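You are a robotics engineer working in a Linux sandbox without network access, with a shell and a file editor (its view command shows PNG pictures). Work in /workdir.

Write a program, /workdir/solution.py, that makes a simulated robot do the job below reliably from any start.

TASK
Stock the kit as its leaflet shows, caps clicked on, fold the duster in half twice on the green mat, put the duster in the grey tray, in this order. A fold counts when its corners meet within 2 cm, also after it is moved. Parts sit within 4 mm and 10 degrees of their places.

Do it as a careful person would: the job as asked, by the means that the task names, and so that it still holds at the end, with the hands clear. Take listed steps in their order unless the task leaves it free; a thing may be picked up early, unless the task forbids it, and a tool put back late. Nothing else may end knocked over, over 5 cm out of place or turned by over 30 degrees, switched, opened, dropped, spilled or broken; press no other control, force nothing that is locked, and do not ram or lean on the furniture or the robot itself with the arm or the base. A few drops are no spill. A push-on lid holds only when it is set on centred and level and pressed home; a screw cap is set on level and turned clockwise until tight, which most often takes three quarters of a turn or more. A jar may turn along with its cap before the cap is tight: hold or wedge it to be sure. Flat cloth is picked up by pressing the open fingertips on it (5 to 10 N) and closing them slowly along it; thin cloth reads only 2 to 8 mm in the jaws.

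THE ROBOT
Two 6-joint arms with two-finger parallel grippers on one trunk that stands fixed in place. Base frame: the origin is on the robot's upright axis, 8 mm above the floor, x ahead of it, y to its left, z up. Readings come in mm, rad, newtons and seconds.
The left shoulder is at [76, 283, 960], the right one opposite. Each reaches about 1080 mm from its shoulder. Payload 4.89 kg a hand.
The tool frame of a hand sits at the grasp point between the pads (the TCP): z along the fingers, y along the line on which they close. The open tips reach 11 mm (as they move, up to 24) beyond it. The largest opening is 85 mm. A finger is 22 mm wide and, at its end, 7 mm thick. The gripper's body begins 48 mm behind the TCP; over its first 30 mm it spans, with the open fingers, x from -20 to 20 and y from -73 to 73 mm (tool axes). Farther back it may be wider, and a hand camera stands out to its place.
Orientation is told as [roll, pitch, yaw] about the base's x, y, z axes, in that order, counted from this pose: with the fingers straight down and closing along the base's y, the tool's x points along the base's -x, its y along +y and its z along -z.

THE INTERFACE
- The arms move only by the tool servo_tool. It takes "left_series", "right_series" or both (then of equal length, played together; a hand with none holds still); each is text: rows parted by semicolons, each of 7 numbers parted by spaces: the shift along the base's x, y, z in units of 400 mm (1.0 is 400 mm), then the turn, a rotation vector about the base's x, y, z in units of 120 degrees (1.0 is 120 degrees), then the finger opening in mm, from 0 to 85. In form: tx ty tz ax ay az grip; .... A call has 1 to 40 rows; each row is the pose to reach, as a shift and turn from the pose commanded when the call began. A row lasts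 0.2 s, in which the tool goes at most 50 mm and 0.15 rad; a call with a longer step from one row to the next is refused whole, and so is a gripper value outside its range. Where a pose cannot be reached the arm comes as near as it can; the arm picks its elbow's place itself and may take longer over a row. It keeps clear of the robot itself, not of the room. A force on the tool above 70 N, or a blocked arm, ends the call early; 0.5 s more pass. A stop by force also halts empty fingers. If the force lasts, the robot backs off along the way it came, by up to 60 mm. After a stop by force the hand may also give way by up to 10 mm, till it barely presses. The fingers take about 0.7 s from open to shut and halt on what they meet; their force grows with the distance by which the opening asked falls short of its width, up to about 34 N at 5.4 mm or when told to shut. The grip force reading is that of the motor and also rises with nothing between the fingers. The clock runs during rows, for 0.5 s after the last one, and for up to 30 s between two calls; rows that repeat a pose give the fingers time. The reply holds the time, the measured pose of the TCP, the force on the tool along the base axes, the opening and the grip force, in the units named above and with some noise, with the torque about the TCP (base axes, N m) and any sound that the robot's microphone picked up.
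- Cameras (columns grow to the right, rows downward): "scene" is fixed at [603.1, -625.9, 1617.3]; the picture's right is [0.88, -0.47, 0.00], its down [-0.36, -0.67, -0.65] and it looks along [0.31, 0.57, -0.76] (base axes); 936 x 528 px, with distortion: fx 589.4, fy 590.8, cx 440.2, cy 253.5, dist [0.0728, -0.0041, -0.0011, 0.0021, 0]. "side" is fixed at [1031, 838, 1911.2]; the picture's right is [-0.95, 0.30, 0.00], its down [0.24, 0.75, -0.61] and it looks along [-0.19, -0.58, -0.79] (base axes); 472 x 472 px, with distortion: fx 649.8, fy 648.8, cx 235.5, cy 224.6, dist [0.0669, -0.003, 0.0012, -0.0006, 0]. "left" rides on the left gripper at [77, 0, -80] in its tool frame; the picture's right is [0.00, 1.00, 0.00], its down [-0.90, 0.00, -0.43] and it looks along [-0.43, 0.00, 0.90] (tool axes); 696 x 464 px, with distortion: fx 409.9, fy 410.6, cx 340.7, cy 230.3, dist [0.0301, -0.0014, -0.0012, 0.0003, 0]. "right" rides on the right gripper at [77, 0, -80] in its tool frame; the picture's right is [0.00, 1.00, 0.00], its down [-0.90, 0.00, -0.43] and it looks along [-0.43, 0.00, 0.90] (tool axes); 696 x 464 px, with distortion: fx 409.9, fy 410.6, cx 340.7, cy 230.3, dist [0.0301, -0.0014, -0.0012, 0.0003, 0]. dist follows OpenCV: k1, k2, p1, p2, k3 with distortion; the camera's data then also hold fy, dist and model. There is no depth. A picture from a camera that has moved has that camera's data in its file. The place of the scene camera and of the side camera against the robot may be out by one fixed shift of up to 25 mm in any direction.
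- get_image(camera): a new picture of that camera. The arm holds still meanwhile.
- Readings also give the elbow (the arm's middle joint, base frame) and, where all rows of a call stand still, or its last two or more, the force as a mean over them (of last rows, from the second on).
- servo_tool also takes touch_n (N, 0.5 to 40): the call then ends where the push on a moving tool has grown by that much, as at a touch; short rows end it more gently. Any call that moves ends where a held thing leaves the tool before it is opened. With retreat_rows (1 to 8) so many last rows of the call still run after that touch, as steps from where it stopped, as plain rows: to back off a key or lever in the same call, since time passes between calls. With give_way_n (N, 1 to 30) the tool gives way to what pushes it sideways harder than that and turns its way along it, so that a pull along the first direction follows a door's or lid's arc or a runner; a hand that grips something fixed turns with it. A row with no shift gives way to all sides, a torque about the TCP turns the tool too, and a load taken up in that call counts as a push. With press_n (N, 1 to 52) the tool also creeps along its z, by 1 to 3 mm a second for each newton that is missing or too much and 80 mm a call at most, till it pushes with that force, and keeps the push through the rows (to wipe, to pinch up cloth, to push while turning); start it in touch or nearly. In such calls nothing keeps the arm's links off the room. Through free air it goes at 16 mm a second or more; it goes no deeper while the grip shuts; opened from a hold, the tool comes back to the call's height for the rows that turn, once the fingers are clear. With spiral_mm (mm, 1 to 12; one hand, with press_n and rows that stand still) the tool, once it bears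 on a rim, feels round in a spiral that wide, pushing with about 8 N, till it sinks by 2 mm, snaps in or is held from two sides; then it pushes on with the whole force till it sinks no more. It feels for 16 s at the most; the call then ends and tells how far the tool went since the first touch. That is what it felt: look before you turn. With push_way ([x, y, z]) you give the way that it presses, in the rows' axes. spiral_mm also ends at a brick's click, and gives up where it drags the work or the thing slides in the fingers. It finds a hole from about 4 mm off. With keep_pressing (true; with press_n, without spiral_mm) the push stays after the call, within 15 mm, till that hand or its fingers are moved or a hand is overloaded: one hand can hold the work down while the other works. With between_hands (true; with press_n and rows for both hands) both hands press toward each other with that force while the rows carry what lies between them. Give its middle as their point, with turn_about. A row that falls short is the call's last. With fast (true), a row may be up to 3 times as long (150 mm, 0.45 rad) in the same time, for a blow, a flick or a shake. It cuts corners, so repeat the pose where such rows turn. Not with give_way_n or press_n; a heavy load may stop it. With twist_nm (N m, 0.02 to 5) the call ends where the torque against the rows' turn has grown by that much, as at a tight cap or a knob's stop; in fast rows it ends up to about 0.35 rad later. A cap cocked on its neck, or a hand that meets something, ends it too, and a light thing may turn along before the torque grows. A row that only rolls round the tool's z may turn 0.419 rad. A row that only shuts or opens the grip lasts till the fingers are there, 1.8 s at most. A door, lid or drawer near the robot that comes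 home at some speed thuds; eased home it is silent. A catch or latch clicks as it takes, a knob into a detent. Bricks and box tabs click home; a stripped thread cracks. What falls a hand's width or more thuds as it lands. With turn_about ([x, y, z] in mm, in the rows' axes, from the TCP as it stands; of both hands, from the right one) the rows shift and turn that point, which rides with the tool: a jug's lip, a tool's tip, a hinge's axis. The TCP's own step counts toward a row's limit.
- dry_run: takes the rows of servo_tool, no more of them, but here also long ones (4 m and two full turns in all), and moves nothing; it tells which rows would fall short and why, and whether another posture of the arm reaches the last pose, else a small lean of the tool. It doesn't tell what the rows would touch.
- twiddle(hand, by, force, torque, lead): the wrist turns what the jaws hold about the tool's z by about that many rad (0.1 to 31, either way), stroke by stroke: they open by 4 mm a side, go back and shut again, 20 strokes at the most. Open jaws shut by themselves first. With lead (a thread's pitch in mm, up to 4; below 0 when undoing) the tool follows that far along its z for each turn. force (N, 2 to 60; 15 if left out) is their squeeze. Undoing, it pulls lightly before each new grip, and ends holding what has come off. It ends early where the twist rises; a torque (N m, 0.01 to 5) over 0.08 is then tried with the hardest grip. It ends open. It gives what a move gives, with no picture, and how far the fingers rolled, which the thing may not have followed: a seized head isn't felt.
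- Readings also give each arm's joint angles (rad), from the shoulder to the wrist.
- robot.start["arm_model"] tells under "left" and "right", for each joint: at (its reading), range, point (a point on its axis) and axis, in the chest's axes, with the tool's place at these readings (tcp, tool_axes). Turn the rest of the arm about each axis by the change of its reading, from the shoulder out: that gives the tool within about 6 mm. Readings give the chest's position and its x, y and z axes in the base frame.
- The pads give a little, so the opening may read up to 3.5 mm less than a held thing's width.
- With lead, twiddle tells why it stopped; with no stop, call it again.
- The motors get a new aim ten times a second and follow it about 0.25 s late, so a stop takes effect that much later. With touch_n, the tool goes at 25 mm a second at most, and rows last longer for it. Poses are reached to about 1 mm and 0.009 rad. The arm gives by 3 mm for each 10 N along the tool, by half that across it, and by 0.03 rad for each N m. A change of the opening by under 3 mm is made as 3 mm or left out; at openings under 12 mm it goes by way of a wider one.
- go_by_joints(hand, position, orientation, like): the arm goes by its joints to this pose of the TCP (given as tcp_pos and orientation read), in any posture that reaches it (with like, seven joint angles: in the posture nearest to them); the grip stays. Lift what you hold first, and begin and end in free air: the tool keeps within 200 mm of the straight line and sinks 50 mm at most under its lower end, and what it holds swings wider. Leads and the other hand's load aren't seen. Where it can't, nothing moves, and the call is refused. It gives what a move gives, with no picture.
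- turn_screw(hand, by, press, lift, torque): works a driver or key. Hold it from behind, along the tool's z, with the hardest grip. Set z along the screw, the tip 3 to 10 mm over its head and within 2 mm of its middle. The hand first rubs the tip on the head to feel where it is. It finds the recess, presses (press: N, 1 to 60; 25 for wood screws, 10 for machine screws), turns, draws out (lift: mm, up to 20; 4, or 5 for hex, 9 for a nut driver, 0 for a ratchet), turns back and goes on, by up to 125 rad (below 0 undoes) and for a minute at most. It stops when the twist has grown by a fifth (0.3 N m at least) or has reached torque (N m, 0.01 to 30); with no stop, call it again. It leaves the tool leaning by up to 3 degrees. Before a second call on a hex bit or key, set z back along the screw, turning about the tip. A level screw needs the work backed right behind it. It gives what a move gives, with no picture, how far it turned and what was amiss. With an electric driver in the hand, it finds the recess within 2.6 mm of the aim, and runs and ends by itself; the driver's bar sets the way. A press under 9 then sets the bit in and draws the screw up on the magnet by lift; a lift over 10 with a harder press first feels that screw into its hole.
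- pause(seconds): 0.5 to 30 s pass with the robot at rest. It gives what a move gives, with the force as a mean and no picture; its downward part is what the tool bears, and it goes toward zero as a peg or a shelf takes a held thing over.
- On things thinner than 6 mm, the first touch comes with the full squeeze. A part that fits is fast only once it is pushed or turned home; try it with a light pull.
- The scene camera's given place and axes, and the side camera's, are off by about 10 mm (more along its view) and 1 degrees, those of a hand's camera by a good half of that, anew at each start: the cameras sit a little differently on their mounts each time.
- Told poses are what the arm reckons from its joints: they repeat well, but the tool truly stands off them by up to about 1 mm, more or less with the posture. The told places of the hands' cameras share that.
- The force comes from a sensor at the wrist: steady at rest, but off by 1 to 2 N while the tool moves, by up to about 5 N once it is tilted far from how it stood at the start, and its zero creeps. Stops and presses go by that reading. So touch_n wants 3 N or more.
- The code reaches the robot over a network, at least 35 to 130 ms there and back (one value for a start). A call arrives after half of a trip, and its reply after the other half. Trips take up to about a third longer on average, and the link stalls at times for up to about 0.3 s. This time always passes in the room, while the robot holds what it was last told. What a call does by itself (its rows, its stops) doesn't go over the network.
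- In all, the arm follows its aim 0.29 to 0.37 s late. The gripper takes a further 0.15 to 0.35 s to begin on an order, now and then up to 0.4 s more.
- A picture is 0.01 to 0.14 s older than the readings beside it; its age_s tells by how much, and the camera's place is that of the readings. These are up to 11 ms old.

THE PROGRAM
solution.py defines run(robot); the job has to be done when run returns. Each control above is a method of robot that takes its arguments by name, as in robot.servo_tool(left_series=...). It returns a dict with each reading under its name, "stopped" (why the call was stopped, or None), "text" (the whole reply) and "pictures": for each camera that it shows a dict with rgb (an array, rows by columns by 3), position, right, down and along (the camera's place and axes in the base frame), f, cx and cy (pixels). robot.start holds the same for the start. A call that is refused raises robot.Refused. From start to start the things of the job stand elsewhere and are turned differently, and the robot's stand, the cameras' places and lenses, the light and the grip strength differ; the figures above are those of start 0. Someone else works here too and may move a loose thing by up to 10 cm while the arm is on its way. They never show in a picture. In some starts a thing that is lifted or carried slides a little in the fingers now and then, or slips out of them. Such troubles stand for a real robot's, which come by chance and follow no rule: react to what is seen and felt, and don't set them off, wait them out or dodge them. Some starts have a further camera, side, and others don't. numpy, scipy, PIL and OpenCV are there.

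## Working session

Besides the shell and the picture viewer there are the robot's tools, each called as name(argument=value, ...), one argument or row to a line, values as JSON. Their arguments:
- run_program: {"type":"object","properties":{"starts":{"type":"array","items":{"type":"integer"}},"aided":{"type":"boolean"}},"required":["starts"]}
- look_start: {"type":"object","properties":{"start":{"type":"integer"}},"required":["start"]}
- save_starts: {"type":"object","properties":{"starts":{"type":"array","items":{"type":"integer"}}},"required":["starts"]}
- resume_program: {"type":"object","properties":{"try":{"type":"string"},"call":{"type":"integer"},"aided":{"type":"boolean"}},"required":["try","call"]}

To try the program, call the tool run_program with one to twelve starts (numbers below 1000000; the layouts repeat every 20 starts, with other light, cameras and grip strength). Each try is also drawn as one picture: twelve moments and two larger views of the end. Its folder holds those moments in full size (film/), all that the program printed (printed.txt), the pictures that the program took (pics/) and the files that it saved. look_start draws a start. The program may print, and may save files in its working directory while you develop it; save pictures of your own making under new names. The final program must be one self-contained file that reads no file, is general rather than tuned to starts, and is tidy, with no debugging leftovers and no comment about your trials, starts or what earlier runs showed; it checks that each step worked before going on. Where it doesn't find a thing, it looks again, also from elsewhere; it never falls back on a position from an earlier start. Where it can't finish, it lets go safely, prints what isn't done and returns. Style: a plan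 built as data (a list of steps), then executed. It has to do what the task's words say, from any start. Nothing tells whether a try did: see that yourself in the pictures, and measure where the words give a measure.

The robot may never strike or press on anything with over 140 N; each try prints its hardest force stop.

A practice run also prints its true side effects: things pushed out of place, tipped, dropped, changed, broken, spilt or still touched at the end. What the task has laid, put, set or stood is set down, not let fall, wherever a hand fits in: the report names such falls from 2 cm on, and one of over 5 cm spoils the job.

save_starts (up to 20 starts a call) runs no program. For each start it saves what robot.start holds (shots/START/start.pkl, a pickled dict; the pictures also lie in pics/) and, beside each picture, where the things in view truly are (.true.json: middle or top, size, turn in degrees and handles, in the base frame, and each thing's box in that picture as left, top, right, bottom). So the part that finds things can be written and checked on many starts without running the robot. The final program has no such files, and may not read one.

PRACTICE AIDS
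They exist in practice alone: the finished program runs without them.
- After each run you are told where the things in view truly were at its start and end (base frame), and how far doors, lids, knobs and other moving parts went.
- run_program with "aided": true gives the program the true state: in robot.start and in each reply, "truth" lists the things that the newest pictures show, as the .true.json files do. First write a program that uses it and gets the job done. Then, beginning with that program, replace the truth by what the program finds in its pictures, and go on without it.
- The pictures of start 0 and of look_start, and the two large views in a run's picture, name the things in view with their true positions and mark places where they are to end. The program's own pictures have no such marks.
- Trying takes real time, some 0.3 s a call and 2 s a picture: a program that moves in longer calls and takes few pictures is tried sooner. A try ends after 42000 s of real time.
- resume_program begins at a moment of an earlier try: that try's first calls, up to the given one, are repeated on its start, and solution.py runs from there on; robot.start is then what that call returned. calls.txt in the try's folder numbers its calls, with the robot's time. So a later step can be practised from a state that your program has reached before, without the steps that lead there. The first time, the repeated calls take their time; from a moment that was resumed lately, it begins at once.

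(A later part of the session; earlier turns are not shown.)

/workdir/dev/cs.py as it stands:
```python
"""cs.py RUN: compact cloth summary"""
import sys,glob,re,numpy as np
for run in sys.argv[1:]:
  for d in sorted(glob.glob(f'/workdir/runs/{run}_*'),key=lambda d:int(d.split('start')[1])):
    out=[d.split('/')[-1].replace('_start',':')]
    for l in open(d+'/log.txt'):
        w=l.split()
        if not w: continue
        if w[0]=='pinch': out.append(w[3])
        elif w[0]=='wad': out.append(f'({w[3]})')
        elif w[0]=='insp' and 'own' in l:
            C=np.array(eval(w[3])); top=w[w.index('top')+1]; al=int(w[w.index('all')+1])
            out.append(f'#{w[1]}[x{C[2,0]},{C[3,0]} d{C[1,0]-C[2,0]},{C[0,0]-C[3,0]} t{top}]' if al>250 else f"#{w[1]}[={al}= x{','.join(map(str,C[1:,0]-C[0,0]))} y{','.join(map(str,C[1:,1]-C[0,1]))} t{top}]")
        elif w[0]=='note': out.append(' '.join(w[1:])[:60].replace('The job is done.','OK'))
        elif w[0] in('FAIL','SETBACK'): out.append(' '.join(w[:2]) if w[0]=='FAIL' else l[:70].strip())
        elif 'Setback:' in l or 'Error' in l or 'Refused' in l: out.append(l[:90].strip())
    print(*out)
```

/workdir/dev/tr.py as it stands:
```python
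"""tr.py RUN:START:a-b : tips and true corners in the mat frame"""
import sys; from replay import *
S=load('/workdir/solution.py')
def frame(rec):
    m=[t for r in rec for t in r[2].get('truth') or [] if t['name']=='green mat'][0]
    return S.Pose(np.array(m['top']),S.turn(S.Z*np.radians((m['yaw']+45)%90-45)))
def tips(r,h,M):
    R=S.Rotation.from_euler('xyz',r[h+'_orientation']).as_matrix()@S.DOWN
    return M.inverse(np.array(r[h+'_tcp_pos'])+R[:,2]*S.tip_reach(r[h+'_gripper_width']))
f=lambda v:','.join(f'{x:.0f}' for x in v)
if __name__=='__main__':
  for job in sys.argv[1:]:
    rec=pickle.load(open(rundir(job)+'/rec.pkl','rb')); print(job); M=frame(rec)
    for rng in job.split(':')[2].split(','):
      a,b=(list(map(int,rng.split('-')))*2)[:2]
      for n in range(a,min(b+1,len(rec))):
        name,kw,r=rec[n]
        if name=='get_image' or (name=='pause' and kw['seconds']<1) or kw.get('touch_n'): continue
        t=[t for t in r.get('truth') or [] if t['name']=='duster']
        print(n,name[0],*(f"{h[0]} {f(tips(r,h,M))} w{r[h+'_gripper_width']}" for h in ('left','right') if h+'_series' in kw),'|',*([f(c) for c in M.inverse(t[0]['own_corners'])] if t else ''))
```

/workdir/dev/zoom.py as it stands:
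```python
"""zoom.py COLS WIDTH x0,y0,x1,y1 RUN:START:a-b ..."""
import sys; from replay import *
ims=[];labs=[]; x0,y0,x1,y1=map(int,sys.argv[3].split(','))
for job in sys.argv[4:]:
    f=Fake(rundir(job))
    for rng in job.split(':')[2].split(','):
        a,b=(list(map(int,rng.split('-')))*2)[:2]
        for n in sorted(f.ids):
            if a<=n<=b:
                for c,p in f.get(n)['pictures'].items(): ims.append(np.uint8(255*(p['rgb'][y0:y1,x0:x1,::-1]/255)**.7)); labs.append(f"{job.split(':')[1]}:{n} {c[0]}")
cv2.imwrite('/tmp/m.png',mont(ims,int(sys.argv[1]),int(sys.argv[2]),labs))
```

```bash
cd /workdir/dev; python3 cs.py 047 | sed -E 's/x-[0-9]+,-[0-9]+ //; s/ \[\[[^ ]*\]\]//g'
```

```text
047:18 2.6 2.6 #64[d3,-11 t28] p 26.25 p 9.75 1.7 SETBACK 79 a hand was held up: stopped in row 1 (left hand): the held #90[x-211,-193 d-6,-8 t29] p 15.125 3.6 (6.9) 6.9 #119[=37= x13,26,-4 y7,-8,13 t27] N [-29,22] =37= N [-47,26] =55= N [-42,22] =111= N [0,0] =145= 2.3 5.0 #171[=133= x86,124,63 y-37,-44,-42 t33] N [-51,14] =133= N [0,0] =134= SETBACK 181 the duster does not lie folded twice #190[=134= x94,125,66 y-39,-43,-42 t34] SETBACK 190 the duster does not lie folded twice #199[=134= x94,125,66 y-39,-43,-42 t34] SETBACK 199 the duster does not lie folded twice #208[=134= x94,125,66 y-39,-43,-42 t34] SETBACK 208 the duster does not lie folded twice 212 Not done: lay the duster in the tray.
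047:103 2.8 2.4 #64[d-2,4 t17] p 13.0 3.1 (6.3) 6.3 #93[=15= x-5,2,-10 y-5,-14,-9 t31] N [-12,4] =15= N [-12,5] =20= N [-13,5] =25= N [-15,6] =37= (7.3) (6.3) 5.6 2.8 #155[=23= x12,15,2 y-8,-17,-14 t38] N [-13,4] =23= N [-21,21] =29= N [-32,31] =55= N [-42,44] =91= 185 OK
047:104 2.9 2.9 #64[d-4,2 t17] p 10.5 3.2 (6.8) 6.8 #93[=13= x-8,-3,-5 y-8,-13,-9 t22] N [-4,5] =13= 2.9 3.6 #124[=18= x3,11,1 y-2,-14,-12 t24] N [0,0] =18= 129 OK
047:106 2.8 2.8 #64[d3,3 t14] p 11.5 4.5 2.8 #94[=8= x-4,-1,1 y-5,-7,-3 t21] N [-3,4] =8= (7.6) 5.9 3.9 #128[=16= x-8,1,3 y8,-4,0 t23] N [-6,14] =16= N [0,0] =11= 140 OK
047:107 2.8 2.8 #64[d4,3 t13] p 11.25 3.6 3.2 #93[=13= x-2,0,3 y-12,-12,-11 t18] N [0,0] =13= 4.0 3.6 #124[=10= x2,5,4 y-8,-8,-7 t19] N [0,0] =10= 129 OK
047:108 3.0 2.2 #64[d-4,2 t16] p 12.0 4.1 3.7 #94[=10= x0,4,3 y-9,-8,-7 t17] N [0,0] =10= 4.8 4.1 #125[=9= x3,6,4 y-5,-6,-5 t20] N [0,0] =9= 130 OK
047:109 3.1 2.3 #64[d-3,2 t18] p 11.75 4.7 (7.4) 7.4 #93[=16= x-10,-8,5 y-4,-10,-7 t29] N [0,0] =16= 4.7 3.1 #124[=17= x-14,-11,3 y-1,-6,-3 t33] N [-3,4] =17= 129 OK
047:111 3.2 3.7 #64[d-3,3 t23] p 25.25 p 14.75 3.2 p 12.5 3.2 p 11.75 2.8 p 12.25 3.2 p 11.5 (9.9) (9.7) (9.7) (9.7) 9.7 SETBACK 146 the left hand gets no hold of both layers #155[x-207,-216 d-27,-19 t24] SETBACK 155 the duster does not lie folded in half #164[x-207,-216 d-27,-19 t24] SETBACK 164 the duster does not lie folded in half #173[x-207,-216 d-27,-19 t24] SETBACK 173 the duster does not lie folded in half 177 Not done: fold the duster in half again; lay the duster 
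047:112 2.3 4.0 #64[d-2,4 t18] p 8.25 p 10.25 2.0 p 9.25 4.0 (7.3) 7.3 #113[=26= x-9,4,5 y-2,-24,-21 t25] N [-15,22] =26= N [-15,34] =37= N [-29,56] =63= N [-17,37] =123= SETBACK 149 the duster's corner is not where it should be #158[=142= x88,56,21 y-111,-94,-50 t36] SETBACK 158 the duster does not lie folded twice #167[=142= x88,56,21 y-111,-94,-50 t36] SETBACK 167 the duster does not lie folded twice #176[=142= x88,56,21 y-111,-94,-50 t36] SETBACK 176 the duster does not lie folded twice 180 Not done: lay the duster in the tray.
047:114 2.7 2.7 #64[d-1,4 t16] p 8.75 p 12.5 3.9 3.3 #100[=12= x-3,0,1 y-12,-12,-9 t19] N [0,0] =12= 6.0 6.0 #131[=8= x-5,0,1 y-2,-7,-5 t20] N [-5,8] =8= N [-2,4] =10= 143 OK
047:116 2.4 2.4 #64[d-4,1 t18] p 11.25 4.0 3.6 #93[=12= x-3,2,3 y-11,-12,-10 t20] N [0,0] =12= (6.4) 5.2 4.8 #127[=7= x-1,2,2 y-3,-6,-4 t21] N [0,0] =7= 132 OK
047:119 2.5 2.5 #70[d-3,4 t16] p 12.0 3.6 (7.6) 7.6 SETBACK 88 a hand was held up: stopped in row 8 (right hand): the held #99[x-219,-223 d-11,-4 t50] SETBACK 99 the duster does not lie folded in half #108[x-219,-223 d-11,-4 t50] SETBACK 108 the duster does not lie folded in half #117[x-219,-223 d-11,-4 t50] SETBACK 117 the duster does not lie folded in half 121 Not done: fold the duster in half again; lay the duster 
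```

```bash
cd /workdir/dev && rm -f /tmp/m.png; python3 tr.py 047:119:80-92 047:18:47-57 047:111:47-57; grep '!' ../runs/047_start119/log.txt; python3 zoom.py 5 380 100,80,600,400 047:111:61,65-146 047:18:61,65-80 047:112:65-100
```

```text
047:119:80-92
81 s l -201,39,7 w2.5 | -213,189,3 -232,-106,0 -217,-114,1 -210,191,1
82 s r -4,31,70 w36.1 | -213,189,3 -232,-106,0 -217,-114,1 -210,191,1
85 s r -49,34,15 w36.1 | -213,189,3 -232,-106,0 -217,-114,1 -210,191,1
87 s r -48,33,1 w7.6 | -210,190,3 -223,-110,3 -217,-114,1 -210,191,1
88 s l -202,39,74 w2.5 r -48,34,71 w0.0 | -227,169,2 -231,-83,1 -220,-103,1 -223,167,0
90 s l -203,40,26 w40.3 r -49,34,21 w40.0 | -227,169,2 -230,-86,1 -220,-103,1 -223,167,0
91 s l -144,640,297 w40.3 | -227,169,2 -230,-86,1 -220,-103,1 -223,167,0
92 s r -259,-452,299 w40.0 | -227,169,2 -230,-86,1 -220,-103,1 -223,167,0
047:18:47-57
47 s l -132,186,67 w2.6 r -130,-119,68 w2.6 | -141,201,57 -134,-131,54 -201,-129,1 -181,191,2
52 s l -149,182,8 w2.6 r -152,-123,8 w2.6 | -161,196,1 -165,-134,2 -201,-129,1 -180,191,2
54 s l -169,187,3 w40.3 | -193,200,1 -165,-134,2 -201,-129,1 -181,191,1
56 s r -172,-127,3 w40.3 | -194,197,2 -197,-138,2 -201,-129,1 -181,191,1
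57 s l -169,233,155 w40.3 r -173,-173,155 w40.3 | -193,197,1 -198,-136,3 -201,-129,1 -181,191,2
047:111:47-57
47 s l -131,187,68 w2.8 r -130,-118,69 w2.8 | -138,199,53 -133,-128,55 -200,-131,1 -205,198,1
52 s l -157,186,8 w2.8 r -151,-118,7 w3.2 | -172,198,2 -163,-130,2 -200,-131,1 -204,199,1
54 s l -177,191,2 w40.0 | -202,202,1 -163,-130,2 -200,-131,1 -206,198,0
56 s r -171,-123,2 w39.6 | -202,202,1 -201,-133,1 -200,-131,0 -206,198,0
57 s l -178,236,156 w40.0 r -170,-169,154 w39.6 | -203,202,3 -202,-130,2 -200,-131,1 -206,198,1
     ! 88 stopped in row 8 (right hand): the held thing left the tool; the commanded pose is now the measured one
```

View /tmp/m.png

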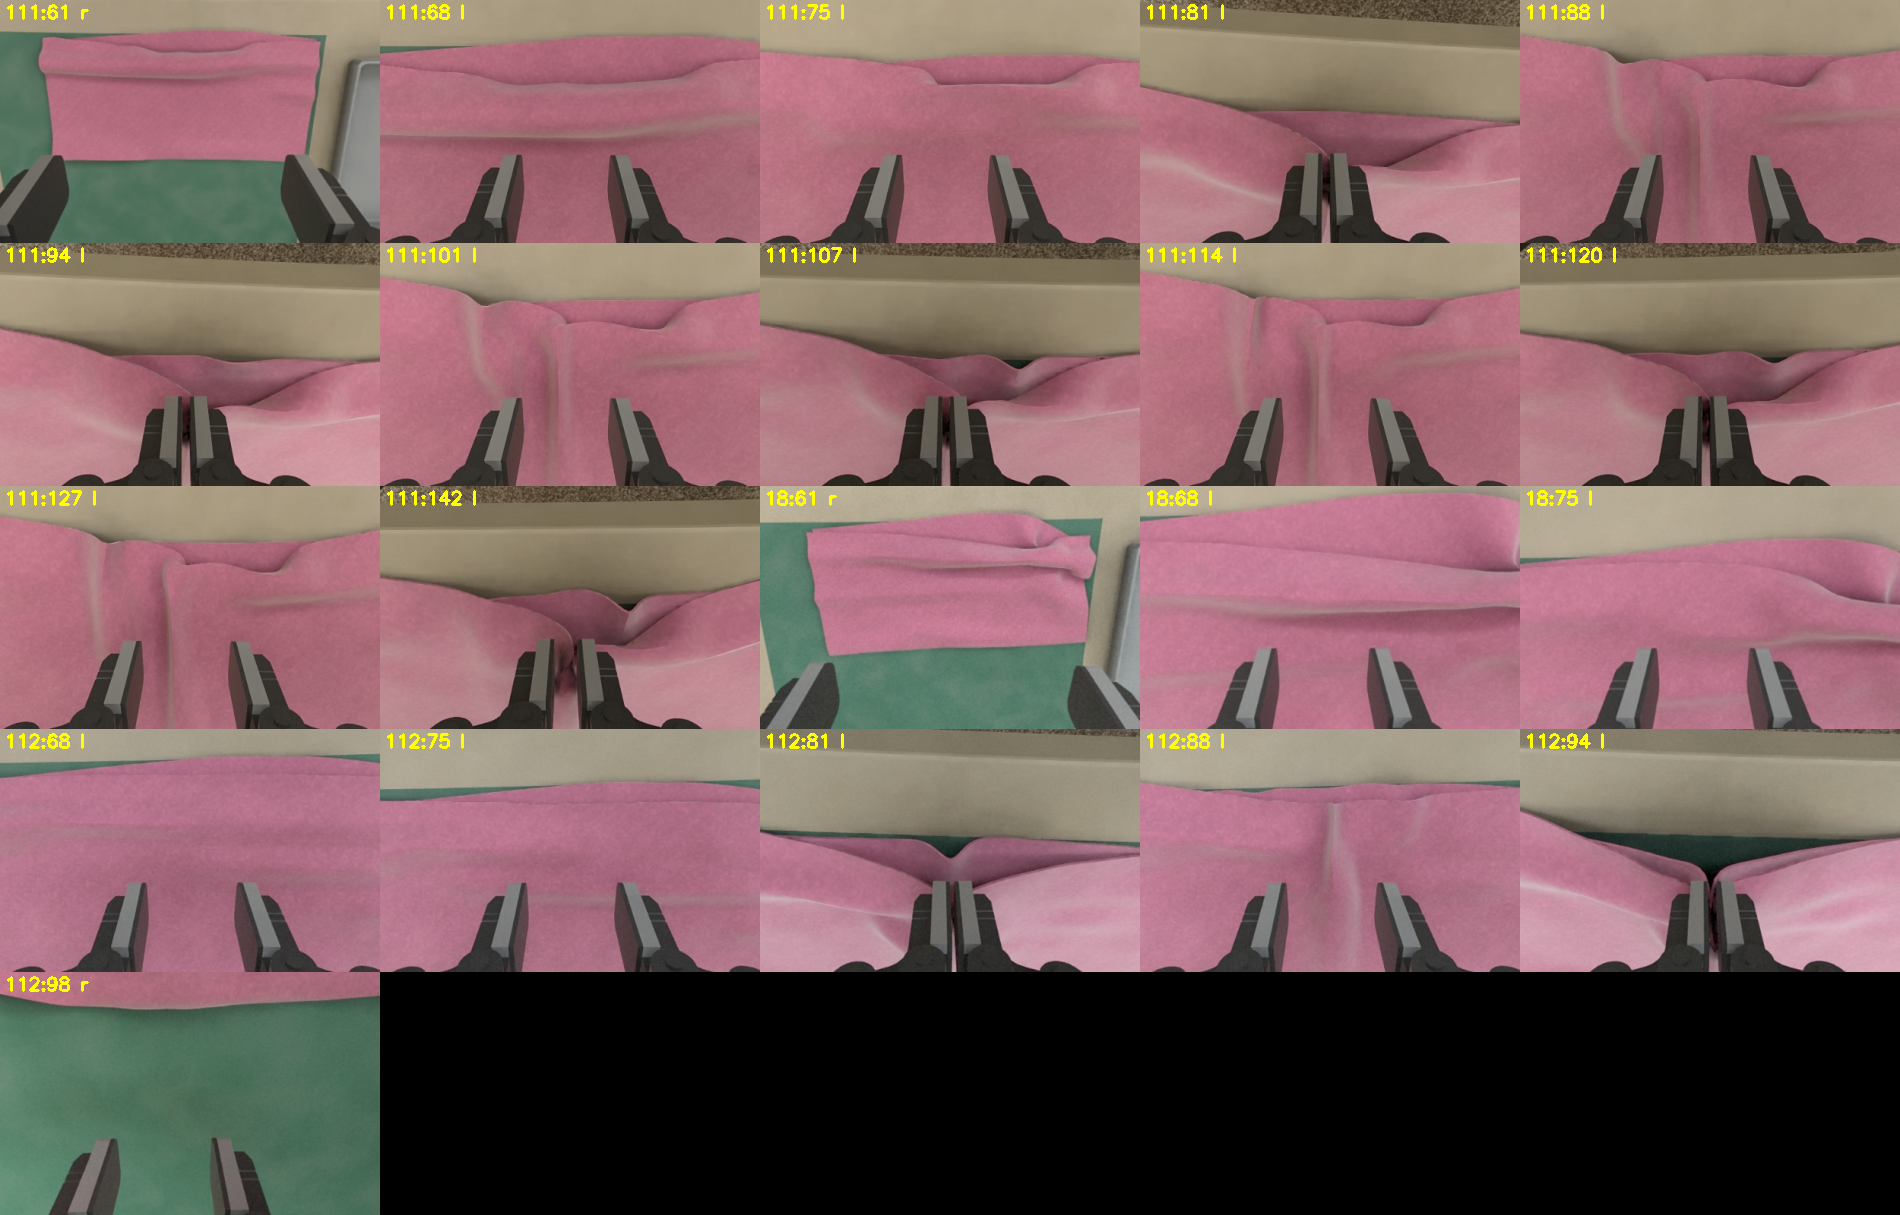

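```bash
cd /workdir/runs; for r in 005 006 007 008 009 010 011 012 013 014 024 025 026 027 028 029 030 031; do d=$(ls -d ${r}_* | head -1); echo "$r $(ls -d ${r}_* | sed 's/.*start//' | tr '\n' ',') $(grep -A1 -E 'def (fold|lay|shake|spread|hang|take_|drape)' $d/solution.py | grep -vE '^--' | tr -s ' \n' ' ' | cut -c1-330)"; done; wc -l ../dev/e?.py
```

```text
005 14, 
006 14, 
007 14, def spread(b,h,out,g=44,force=5): p,R=b.pose(h) 
008 14, def spread(b,h,out,g=44,force=5): p,R=b.pose(h) 
009 14, def spread(b,h,out,g=44,force=5): p,R=b.pose(h) 
010 14, def spread(b,h,out,g=44,force=5): p,R=b.pose(h) 
011 14, def spread(b,h,out,g=44,force=5): p,R=b.pose(h) 
012 14, def spread(b,h,out,g=44,force=5): p,R=b.pose(h) 
013 14, def spread(b,h,out,g=44,force=5): p,R=b.pose(h) 
014 14, def spread(b,h,out,g=44,force=5): p,R=b.pose(h) 
024 27, 
025 24, 
026  
027 13,14,15,18,  def fold_once(self): """Lifts the duster by its near corners and lays it down folded, its open side near.""" def take_left_side(self, bite): """Pinches the left side at both ends, the left hand leaning out of the right one's way.""" def fold_again(self): """Turns the left half over onto the right one and strokes its edge flat."
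028 14,  def fold_once(self): """Lifts the duster by its near corners and lays it down folded, its open side near.""" def take_left_side(self, bite): """Pinches the left side at both ends, the left hand leaning out of the right one's way.""" def fold_again(self): """Turns the left half over onto the right one and strokes its edge flat."
029 13,  def fold_once(self): """Lifts the duster by its near corners and lays it down folded, its open side near.""" def take_left_side(self, bite): """Pinches the left side at both ends, the left hand leaning out of the right one's way.""" def fold_again(self): """Turns the left half over onto the right one and strokes its edge flat."
030 14,  def fold_once(self): """Lifts the duster by its near corners and lays it down folded, its open side near.""" def take_left_side(self, bite): """Pinches the left side at both ends, the left hand leaning out of the right one's way.""" def fold_again(self): """Turns the left half over onto the right one and strokes its edge flat."
031 10,13,15,18,27,5,  def fold_once(self): """Lifts the duster by its near corners and lays it down folded, its open side near.""" def take_middle(self): """Pinches both layers of the once folded duster half way along its two long sides.""" def fold_again(self): """Lifts the duster by its middle, so that it hangs double, and draws it flat onto the m
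  17 ../dev/e1.py
  34 ../dev/e2.py
  35 ../dev/e3.py
  30 ../dev/e4.py
   8 ../dev/ed.py
 124 totalls: cannot access '026_*': No such file or directory
ls: cannot access '026_*': No such file or directory
grep: /solution.py: No such file or directory
```

```bash
cd /workdir; ls; ls src dev; wc -l src/*; cat src/70_cloth*
```

```text
__pycache__
dev
pics
runs
shots
solution.py
src
start0
v
dev:
arms.py
b.sh
c1.py
c2.py
c3.py
c4.py
c5.py
c6.py
c_common.py
calls.py
crop.py
cs.py
e1.py
e2.py
e3.py
e4.py
ed.py
full.py
geo.py
grab.py
last.sh
lib0.py
mont.py
pics.py
replay.py
s1.py
s2.py
s3.py
s4.py
s5.py
s6.py
show.sh
slips.py
st.py
state.py
t1.py
t10.py
t11.py
t12.py
t13.py
t14.py
t15.py
t16.py
t17.py
t18.py
t19.py
t2.py
t20.py
t21.py
t22.py
t23.py
t24.py
t25.py
t26.py
t27.py
t3.py
t4.py
t5.py
t6.py
t7.py
t8.py
t9.py
tail_common.py
tr.py
truth.py
x.py
zoom.py

src:
00_head.py
10_arm.py
20_vision.py
30_kit.py
40_parts.py
50_plan.py
60_bench.py
70_cloth.py
90_run.py
   97 src/00_head.py
  176 src/10_arm.py
  134 src/20_vision.py
  102 src/30_kit.py
  155 src/40_parts.py
  197 src/50_plan.py
  323 src/60_bench.py
  354 src/70_cloth.py
   55 src/90_run.py
 1593 total
# -------------------------------------------------------------------------------- the duster

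LEAN_AWAY, ROLL_AWAY = 0.38, 0.55
MAT_MARGIN = 10
LANE = -10
SIDE_PLAY = 35
MAT_SEARCH = [(60, -360), (60, -620), (-150, -360), (300, -420)]
CLOTH_IN_JAWS, WAD_IN_JAWS = 0.8, 6
# The corners' way for the first fold, as (ahead, up) from where its open side is to lie.
HOIST = np.array([(80, 245), (60, 308)])
DRAPE = np.array([(16, 295), (48, 278), (68, 250), (158, 141), (115, 112), (66, 68)])


def patch_corners(shots, frame, colour):
    """The near left, near right, far right and far left corner of the largest patch of a colour."""
    span = np.arange(-360, 360, 1.5)
    grid = lattice(span, span, [3])
    views = np.array([shot.at(shot.mask(colour), frame(grid)) for shot in shots])
    inside = ((views > 0.5).any(0) & ~(views < 0.5).any(0)).reshape(len(span), -1)
    inside = opened(inside, 1)
    _, labels, stats, _ = cv2.connectedComponentsWithStats(cv2.dilate(np.uint8(inside), disc(8)))
    if stats[1:, 4].max(initial=0) < 4000:
        raise Setback(f"nothing {colour} is to be seen")
    points = grid[(inside & (labels == 1 + stats[1:, 4].argmax())).ravel()] * LEVEL
    angle = (cv2.minAreaRect(np.float32(points[:, :2]))[2] + 45) % 90 - 45
    diagonals = toward(np.radians(angle + np.array([135, 225, 315, 45])))
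    return frame(points[np.argmax(points @ diagonals.T, 0)])


def sides(corners):
    """The lengths of the near, right, far and left side."""
    return norm(corners - np.roll(corners, -1, 0), axis=1)


def centred(corners):
    """The frame in the middle of four corners, with x from the near side to the far one."""
    ahead, leftward = np.array([[-1, -1, 1, 1], [1, -1, -1, 1]]) @ corners
    return Pose(corners.mean(0), turn(Z * bearing(ahead + np.cross(leftward, Z))))


def between(left, right):
    """The frame half way between two points, with y toward the left one."""
    return Pose((left + right) / 2, turn(Z * (bearing(left - right) - np.pi / 2)))


def corner_near(shot, guess, outward, sideways):
    """The duster's corner close to a guess, given the ways out across its two edges."""
    span, ways = np.arange(-45, 46), np.array([outward, sideways])
    grid = lattice(span, span)
    pink = shot.at(shot.mask("pink"), guess + grid @ ways + 3 * Z) > 0.5
    corner = grid[opened(pink.reshape(len(span), -1), 1).ravel()].max(0, initial=span[0])
    if np.abs(corner).max() > 36:
        raise Setback("the duster's corner is not where it should be")
    return guess + corner @ ways


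def notch_near(shot, guess, outward, sideways):
    """Of layered corners close to a guess, the one that sticks out most across each of two edges."""
    span, ways = np.arange(-50, 50, 0.5), np.array([outward, sideways])
    grid = lattice(span, span)
    pink = opened(shot.at(shot.mask("pink"), guess + grid @ ways + 3 * Z).reshape(len(span), -1) > 0.5, 2)
    bluntness = np.where(pink, cv2.GaussianBlur(np.float32(pink), (0, 0), 7), 1)
    tips = grid[(bluntness <= np.minimum(cv2.erode(bluntness, disc(8)), 0.42)).ravel()]
    if not len(tips):
        raise Setback("the duster's corner is not where it should be")
    return guess + tips[np.argmax(tips @ [[1, -1], [-1, 1]], 0)] @ ways


def edge_near(shot, guess, outward, reach=24):
    """The point of the duster's edge that is next to a guess."""
    steps = np.arange(-30, 30, 0.25)
    band = lattice(steps, np.linspace(-reach, reach, 17)) @ [outward, np.cross(Z, outward)]
    pink = shot.at(shot.mask("pink"), guess + band + 2 * Z).reshape(len(steps), -1) > 0.5
    offset = np.median([steps[line].max(initial=steps[0]) for line in pink.T])
    if abs(offset) > 24:
        raise Setback("the duster's edge is not where it should be")
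    return guess + outward * offset


def overlap_gap(shot, edge, inward):
    """How far the upper layer's edge, a step from shade to light, lies in from the lower one's."""
    steps = np.arange(1, 40, 0.25)
    band = lattice(steps, np.arange(-24, 24, 0.5)) @ [inward, np.cross(Z, inward)]
    grey = cv2.blur(shot.at(shot.rgb.mean(2), edge + band + 2 * Z).reshape(len(steps), -1), (21, 5))
    return np.median(steps[6:-3][np.argmax(grey[9:] - grey[3:-6], 0)])


def tool_at(hand, tips, opening, hinge=None):
    """The tool's pose for a pose of the fingertips."""
    return within_reach(hand, tips + -tips.axis * tip_reach(opening), tips.p, hinge)


def leant(axes, back=0.0, left=0.0):
    """The tool's axes, square with the given ones but for its wrist leaning back and to the left."""
    return axes @ turn(-X * left) @ turn(-Y * back) @ DOWN


def course(frame, *offsets):
    """Copies of a frame, shifted by (ahead, up) offsets."""
    return [frame + frame.R @ [ahead, 0, up] for ahead, up in offsets]


class Duster:
    """The mat and the duster as last seen, and both hands' work on it."""

    def __init__(self, rig, bench):
        self.rig, self.bench = rig, bench
        self.mat = self.mat_size = self.corners = self.size = None
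        self.grips = {}

    def overview(self, frame, offsets, distance):
        """Pictures from above some points along a frame's x."""
        shots = []
        for target in frame(np.outer(offsets, X)):
            side = bearing(frame.R @ X) - bearing(target - SHOULDER["right"])
            self.rig.opening["right"] = OPEN
            self.rig.go("right", self.rig.view_pose("right", target, distance, 0.1, side))
            shots.append(self.rig.look("right"))
        return shots

    def find(self):
        """Finds the mat, beside the kit or farther off, and the duster that lies open on it."""
        self.rig.park("left")
        for frame in [self.bench.kit + self.bench.kit.R @ [x, y, 0] for x, y in MAT_SEARCH]:
            with suppress(Setback):
                for _ in range(3):
                    shots = self.overview(frame, (-125, 115), 450)
                    mat, aim = patch_corners(shots, frame, "green"), frame.p
                    frame = centred(mat)
                    if norm(frame.p - aim) < 25:
                        self.corners = patch_corners(shots, frame, "pink")
                        self.mat, self.mat_size = frame, sides(mat).mean()
                        self.size = sides(self.corners).mean()
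                        return
        raise Setback("the duster is not to be seen on the mat")

    def inspect(self, frame, spread=70, distance=380):
        self.rig.park("left")
        self.corners = patch_corners(self.overview(frame, (-spread, spread), distance), frame, "pink")

    def expect(self, shares, state):
        """Makes sure that the duster's sides, from the near one on, are those shares of its size."""
        if np.abs(sides(self.corners)[:len(shares)] - self.size * np.array(shares)).max() > SIDE_PLAY:
            raise Setback(f"the duster does not lie {state}")

    def move(self, ways, step=45):
        """Takes the fingertips of one or both hands through their lists of poses."""
        rig = self.rig
        paths = {hand: [tool_at(hand, tips, rig.opening[hand]) for tips in ways[hand]] for hand in ways}
        stopped = rig.follow(paths, step)
        if stopped or max(norm(rig.pose(hand).p - paths[hand][-1].p) for hand in ways) > 15:
            raise Setback(f"a hand was held up: {rig.reply['stopped']}")

    def look_from(self, hand, tips):
        self.move({hand: [tips]})
        return self.rig.look(hand)

    def rub(self, hand, openings, drift, force):
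        """Sets the fingertips on the cloth and goes through the openings, drifting meanwhile."""
        self.rig.shift(hand, -25 * Z, touch_n=4)
        done = np.cumsum([0, *np.maximum(np.abs(np.diff(openings)), 1)])
        rows = [(drift * share, 0 * Z, gap)
                for share, gap in np.pad([done / done[-1], openings], [(0,), (2,)], "edge").T]
        if self.rig.send({hand: rows}, press_n=force, push_way=[0, 0, -1]):
            self.rig.press(hand, force, 3)

    def pinch(self, hand, tips, drift=0 * Z, squeezes=3):
        """Pinches up cloth from the present opening; gives the fingertips' pose that holds it."""
        rig, opening = self.rig, self.rig.opening[hand]
        for force in (7, 9, 10):
            self.move({hand: [tips + 16 * Z]})
            self.rub(hand, [*np.arange(opening, 11, -4), 0], drift, force)
            for _ in range(squeezes):
                if rig.width(hand) > WAD_IN_JAWS:
                    rig.send({hand: [(Z * up, 0 * Z, gap) for up, gap in ((10, 0), (10, 0), (10, 15))]})
                    self.rub(hand, [15, 0], 0 * Z, force)
            if rig.width(hand) > CLOTH_IN_JAWS:
                return tips + drift
            rig.shift(hand, 25 * Z)
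            rig.grip(hand, opening)
        raise Setback(f"the {hand} hand gets no hold of the duster")

    def couple(self, left, right, span=None):
        """Ties both hands, span apart or just taut, to a frame between them with y to the left."""
        frame = between(left.p, right.p)
        span = span or norm(left.p - right.p) + 2
        self.grips = {hand: Pose(SIDE[hand] * span / 2 * Y, frame.R.T @ tips.R)
                      for hand, tips in zip(HANDS, (left, right))}
        return frame

    def carry(self, frames, step):
        self.move({hand: [frame @ grip for frame in frames] for hand, grip in self.grips.items()}, step)
        if min(map(self.rig.width, HANDS)) < CLOTH_IN_JAWS:
            raise Setback("the duster has slipped out")

    def leave(self, frame, opening):
        """Opens both hands, then lifts and parts them."""
        self.rig.opening = dict.fromkeys(HANDS, opening)
        way = [(0, 0)] * 3 + [(0, 70), (50, 150)]
        self.move({hand: [frame @ (grip + [0, SIDE[hand] * apart, up]) for apart, up in way]
                   for hand, grip in self.grips.items()}, 30)

    def take_corners(self):
        """Pinches the duster by its two near corners."""
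        tips, leftward = {}, unit(self.corners[0] - self.corners[1])
        ahead = np.cross(leftward, Z)
        for hand, corner in zip(HANDS, self.corners):
            self.rig.opening[hand], outward = 40, SIDE[hand] * leftward
            inset = Pose(28 * ahead - 12 * outward, turn(Z * bearing(-outward)) @ DOWN)
            corner = corner_near(self.look_from(hand, inset + corner + 80 * Z), corner, -ahead, outward)
            tips[hand] = self.pinch(hand, inset + corner)
        return self.couple(**tips, span=self.size - 15.5)

    def fold_once(self):
        """Lifts the duster by its near corners and lays it down folded, its open side near."""
        self.expect([1], "spread out")
        scale, border = self.size / 322, self.mat_size / 2 - MAT_MARGIN
        edge = self.mat + self.mat.R @ [-border, border - self.size / 2, 0]
        self.carry([self.take_corners() + 70 * Z, *course(edge, *scale * HOIST)], 30)
        self.carry(course(edge, scale * HOIST[-1] - [100, 0]), 10)
        self.rig.pause(2)
        self.carry(course(edge, *scale * DRAPE), 20)
        ahead, leftward, _ = edge.R.T
        left, right = (corner_near(self.rig.look(hand), edge(self.grips[hand].p + 12 * SIDE[hand] * Y),
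                                   -ahead, SIDE[hand] * leftward) for hand in HANDS)
        edge = between(left, right)
        self.carry(course(edge, (54, 46), (42, 26), (43, 15), (52, 8)), 8)
        for hand in HANDS:
            self.rub(hand, [0, *[6] * 5, *range(12, 41, 4)], 5 * SIDE[hand] * leftward - 20 * ahead, 4)
        self.leave(*course(edge, (32, 6)), 40)
        self.inspect(edge + ahead * self.size / 4)
        self.expect([1, 0.5] * 2, "folded in half")

    def take_open_side(self, middle, axes):
        """Pinches both layers at the middle of the open side, where the lower one has to stick out."""
        rig, (ahead, leftward, _) = self.rig, axes.T
        for attempt in range(6):
            rig.opening["left"] = 36
            shot = self.look_from("left", Pose(middle + 40 * ahead + 60 * Z, leant(axes, -0.15)))
            edge = between(*(edge_near(shot, middle + side * leftward, -ahead, 9) for side in (15, -15)))
            middle, gap = edge.p, overlap_gap(shot, edge.p, ahead)
            tips = Pose(middle + 10 * ahead, leant(edge.R, np.interp(gap, (9, 15), (0.27, 0.2))))
            tips = Pose(tips.p, tool_at("left", tips, 36, leftward).R)
            if not 9 - attempt / 2 < gap < 19:
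                self.move({"left": [tips + (gap + 6) * ahead + 20 * Z]})
                self.rub("left", [36] * 5, (16 + attempt - gap) * ahead, 4)
            else:
                shot = self.look_from("left", self.pinch("left", tips) + 32 * Z)
                if np.all(shot.at(shot.mask("pink"), edge(lattice([5], [-18, 0, 18], [0]))) < 0.5):
                    return tips.p
                self.move({"left": [tips + 10 * Z]})
                self.rub("left", [0, *range(12, 41, 4)], 0 * Z, 4)
            rig.shift("left", 25 * Z)
        raise Setback("the left hand gets no hold of both layers")

    def take_middle(self):
        """Pinches both layers of the once folded duster half way along its two long sides."""
        rig, side = self.rig, between(*self.corners[:2])
        axes, (ahead, leftward, _) = side.R, side.R.T
        far = side(X * sides(self.corners)[1::2].mean())
        rig.park("right")
        near = self.take_open_side(side.p, axes)
        aside = tool_at("left", Pose(near, leant(axes, LEAN_AWAY)), 36, leftward).R
        self.move({"left": [Pose(near + 7 * Z, aside)]})
        rig.opening["right"] = 36
        shot = self.look_from("right", Pose(far + 40 * ahead + 70 * Z, leant(axes)))
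        right = self.pinch("right", Pose(edge_near(shot, far, ahead) - ahead, leant(axes)), squeezes=0)
        return self.couple(Pose(near, turn(-ahead * ROLL_AWAY) @ aside), right)

    def fold_again(self):
        """Lifts the duster by its middle, so that it hangs double, and draws it taut toward the tray."""
        self.expect([1, 0.5] * 2, "folded in half")
        spine, hang, border = self.take_middle(), self.size / 2 - 12, self.mat_size / 2 - MAT_MARGIN
        lane = np.clip(self.mat.inverse(self.bench.kit.p)[0] + LANE, self.size / 4 - border, 0)
        end = self.mat @ Pose(np.array([lane, border - 25, 0]), turn(Z * np.pi / 2))
        start = end + end.R @ X * -(hang + 75)
        self.carry([spine + Z * 50, spine + Z * (hang + 20), start + Z * (hang + 20)], 12)
        self.rig.pause(1)
        slope = hang * np.array([(0, 1.1), (0.2, 1), (0.42, 0.83), (0.8, 0.42), (1.03, 0.2)])
        self.carry([*course(start, *slope), *course(end, (-20, 24), (0, 12))], 10)
        self.grips["left"] = self.grips["left"].turned(-Y * ROLL_AWAY, 0 * Z)
        self.carry(course(end, (0, 12)), 10)
        self.leave(*course(end, (6, 15)), 26)
        self.inspect(Pose(end(X * -self.size / 5), self.mat.R))
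        self.expect([0.5] * 4, "folded twice")
        self.square_up(0)

    def take_spine(self):
        """Sweeps the spine of the twice folded duster up into both hands."""
        tips, axes = {}, centred(self.corners).R
        ahead, leftward, _ = axes.T
        inset = Pose(-7 * leftward, leant(axes, 0, 0.3))
        for hand, corner, depth, lean in (("left", self.corners[0], 16, (LEAN_AWAY, 0.35)),
                                          ("right", self.corners[3], 22, (0, -0.1))):
            self.rig.opening[hand], outward = 28, -SIDE[hand] * ahead
            shot = self.look_from(hand, inset + corner + 25 * ahead + 80 * Z)
            corner = corner_near(shot, corner, leftward, outward)
            edge = edge_near(shot, corner - depth * outward, leftward)
            tips[hand] = Pose(self.pinch(hand, inset + edge, -14 * leftward).p, leant(axes, *lean))
            self.move({hand: [tips[hand] + 8 * Z]})
        return self.couple(**tips)

    def stow(self):
        """Draws the folded duster by its spine over the tray's rim and lays it down inside."""
        self.expect([0.5] * 4, "folded twice")
        if not self.lies_within(self.mat, self.mat_size):
            raise Setback("the duster does not lie on the mat")
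        self.rig.park("right")
        self.bench.review()
        self.rig.park("left")
        lane = self.bench.kit @ Pose(np.array([LANE, 0, TRAY_FLOOR]), turn(Z * np.pi / 2))
        self.carry([*course(self.take_spine(), (15, 25)),
                    *course(lane, (-130, 55), (-50, 55), (25, 30), (52, 14))], 12)
        self.leave(*course(lane, (60, 17)), 30)
        self.inspect(self.bench.kit)
        self.square_up(TRAY_FLOOR)
        self.expect([0.5] * 4, "folded twice")
        if not self.lies_within(self.bench.kit, TRAY_SIZE):
            raise Setback("the duster does not lie in the tray")

    def square_up(self, floor):
        """Strokes the top layer till its corner lies on the others; gives how far they stay apart."""
        axes, hand = centred(self.corners).R, "right"
        (ahead, leftward, _), corner = axes.T, self.corners[1] + Z * floor
        self.rig.opening[hand] = 14
        for _ in range(4):
            shot = self.look_from(hand, Pose(corner + 60 * ahead + 70 * Z, leant(axes, -0.15)))
            top, rest = notch_near(shot, corner, -ahead, -leftward)
            if norm(rest - top) < 8:
                break
            self.move({hand: [Pose(top + 32 * (ahead + leftward) + up * Z, leant(axes)) for up in (50, 18)]})
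            self.rub(hand, [14] * 7, 0.9 * (rest - top) + 3 * ahead, 4)
            self.rig.shift(hand, 40 * Z)
        return norm(rest - top)

    def lies_within(self, frame, size):
        return np.abs(frame.inverse(self.corners)).max() < size / 2 + MAT_MARGIN

    def let_go(self):
        """Lowers what the hands hold, opens them and draws them clear."""
        rig = self.rig
        poses = {hand: rig.pose(hand) for hand in HANDS if self.mat and not rig.opening[hand]}
        if poses:
            rig.follow({hand: [pose + Z * min(self.mat.p[2] + 45 - pose.p[2], 0)]
                        for hand, pose in poses.items()}, 12, touch_n=6)
            rig.send(dict.fromkeys(poses, [(0 * Z, 0 * Z, 40)]))
        for hand in HANDS:
            rig.park(hand)

    def recover(self):
        if self.mat:
            self.inspect(self.mat, 120, 450)
```

```bash
cd /workdir; cat dev/b.sh dev/c_common.py dev/full.py dev/c1.py dev/cs.py dev/ed.py; cat src/90_run*
```

```text
#!/bin/bash
cd /workdir; if [ -z "$1" ]; then cat src/*.py > solution.py; else cat src/*.py dev/tail_common.py "${@/#/dev/}" > solution.py; fi; python3 -m py_compile solution.py; wc -l solution.py
def dtruth(d):
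    L=tfind(G['T'],'duster')
    if not L: return 'no truth'
    t=L[0]; C=d.mat.inverse(np.array(t['own_corners'])); K=d.mat.inverse(np.array(t['corners']))
    D=norm(C[:,None]-C,axis=2); own=d.mat.inverse(d.corners)
    err=[(o-K[norm(K-o,axis=1).argmin()])[:2].round().astype(int).tolist() for o in own]
    return f"own {C.round().astype(int).tolist()} f1 {D[0,3]:.0f} {D[1,2]:.0f} all {D.max():.0f} top {t['top_z']-d.mat.p[2]:.0f} open {t['lies_open']} sides {sides(d.corners).round().astype(int).tolist()} err {err}".replace(', ',',')
@after(Duster,'find')
def _(r,d): m=tfind(G['T'],'green mat'); log('find',G['n'],(d.mat.p-m[0]['top']).round(1) if m else '',round(d.mat_size),round(d.size),dtruth(d))
@after(Duster,'inspect')
def _(r,d,*a): log('insp',G['n'],dtruth(d))
@after(Duster,'pinch')
def _(r,d,hand,*a,**k): log(' pinch',G['n'],hand,d.rig.width(hand),d.mat.inverse(r.p).round())
@after(Duster,'rub')
def _(r,d,hand,gaps,*a):
    if gaps[-1]==0 and d.rig.width(hand)>6: log('  wad',G['n'],hand,d.rig.width(hand))
@after(globals(),'overlap_gap')
def _(r,*a): log('note p',r)

@after(globals(),'notch_near')
def _(r,shot,g,o,s):
    L=tfind(G['T'],'duster'); C=np.array(L[0]['own_corners']) if L else np.zeros((4,3)); W=-np.array([o,s]).T; f=lambda v:str((v@W).round().astype(int).tolist()).replace(' ','')
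    log('note N',f(r[0]-r[1]),'=%.0f='%norm(C[:,None]-C,axis=2).max(),f(C[1:]-C[0]))

print=lambda *a:log('SETBACK' if 'Setb' in a[0] else 'note',G['n'],a[0].split("': ")[-1])
_run=run
def run(robot):
    robot=Recorder(robot)
    try: _run(robot); robot.get_image(camera='scene')
    except Exception: log('FAIL',G['n'],traceback.format_exc()[-600:])
    finally: robot.save()
LEAFLET=[]
"""cs.py RUN: compact cloth summary"""
import sys,glob,re,numpy as np
for run in sys.argv[1:]:
  for d in sorted(glob.glob(f'/workdir/runs/{run}_*'),key=lambda d:int(d.split('start')[1])):
    out=[d.split('/')[-1].replace('_start',':')]
    for l in open(d+'/log.txt'):
        w=l.split()
        if not w: continue
        if w[0]=='pinch': out.append(w[3])
        elif w[0]=='wad': out.append(f'({w[3]})')
        elif w[0]=='insp' and 'own' in l:
            C=np.array(eval(w[3])); top=w[w.index('top')+1]; al=int(w[w.index('all')+1])
            out.append(f'#{w[1]}[x{C[2,0]},{C[3,0]} d{C[1,0]-C[2,0]},{C[0,0]-C[3,0]} t{top}]' if al>250 else f"#{w[1]}[={al}= x{','.join(map(str,C[1:,0]-C[0,0]))} y{','.join(map(str,C[1:,1]-C[0,1]))} t{top}]")
        elif w[0]=='note': out.append(' '.join(w[1:])[:60].replace('The job is done.','OK'))
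        elif w[0] in('FAIL','SETBACK'): out.append(' '.join(w[:2]) if w[0]=='FAIL' else l[:70].strip())
        elif 'Setback:' in l or 'Error' in l or 'Refused' in l: out.append(l[:90].strip())
    print(*out)
def sub(f,a,b):
    import glob
    f=glob.glob(f'/workdir/src/{f}*')[0] if f[0].isdigit() else f
    s=open(f).read(); assert s.count(a)==1,(f,a,s.count(a)); open(f,'w').write(s.replace(a,b))
def cut(f,a,z,b):
    import glob
    f=glob.glob(f'/workdir/src/{f}*')[0] if f[0].isdigit() else f
    s=open(f).read(); assert s.count(a)==1,(f,a,s.count(a)); i=s.index(a); j=s.index(z,i+len(a)) if z else len(s); open(f,'w').write(s[:i]+b+s[j:])
# ---------------------------------------------------------------------------------- the plan

# The parts in the leaflet's order, each with its socket, counted from the left.
LEAFLET = [(WHITE, 0), (TEAL, 1), (TUBE, 2), (CAP, 0), (CAP, 1), (CAP, 2),
           (SOFT, 3), (BRASS, 4), (PEN, 5), (PEN_CAP, 5)]
TRIES = 4


@dataclass(frozen=True)
class Step:
    """One thing to do. Its action checks its own outcome; its worker tidies up after a setback."""
    aim: str
    worker: Bench | Duster
    action: Callable
    arguments: tuple = ()


def build_plan(rig):
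    bench = Bench(rig)
    duster = Duster(rig, bench)
    return [
        Step("find the kit", bench, bench.locate),
        *(Step(f"fit the {kind.name} at socket {index + 1}", bench,
               bench.cap if kind in CAP_SEAT else bench.stand, (kind, index)) for kind, index in LEAFLET),
        Step("find the duster", duster, duster.find),
        Step("fold the duster in half", duster, duster.fold_once),
        Step("fold the duster in half again", duster, duster.fold_again),
        Step("lay the duster in the tray", duster, duster.stow),
    ]


def execute(step, troubles):
    """Tries a step, letting go and looking afresh after each setback; tells whether it worked."""
    for attempt in range(TRIES):
        try:
            if attempt:
                step.worker.recover()
            step.action(*step.arguments)
            return True
        except troubles as trouble:
            print(f"Setback in the step '{step.aim}': {trouble}")
            with suppress(*troubles):
                step.worker.let_go()
    return False


def run(robot):
    rig, troubles = Rig(robot), (Setback, robot.Refused)
    plan = build_plan(rig)
    while plan and execute(plan[0], troubles):
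        plan.pop(0)
    for hand in HANDS:
        with suppress(*troubles):
            rig.park(hand)
    print(f"Not done: {'; '.join(step.aim for step in plan)}." if plan else "The job is done.")
```

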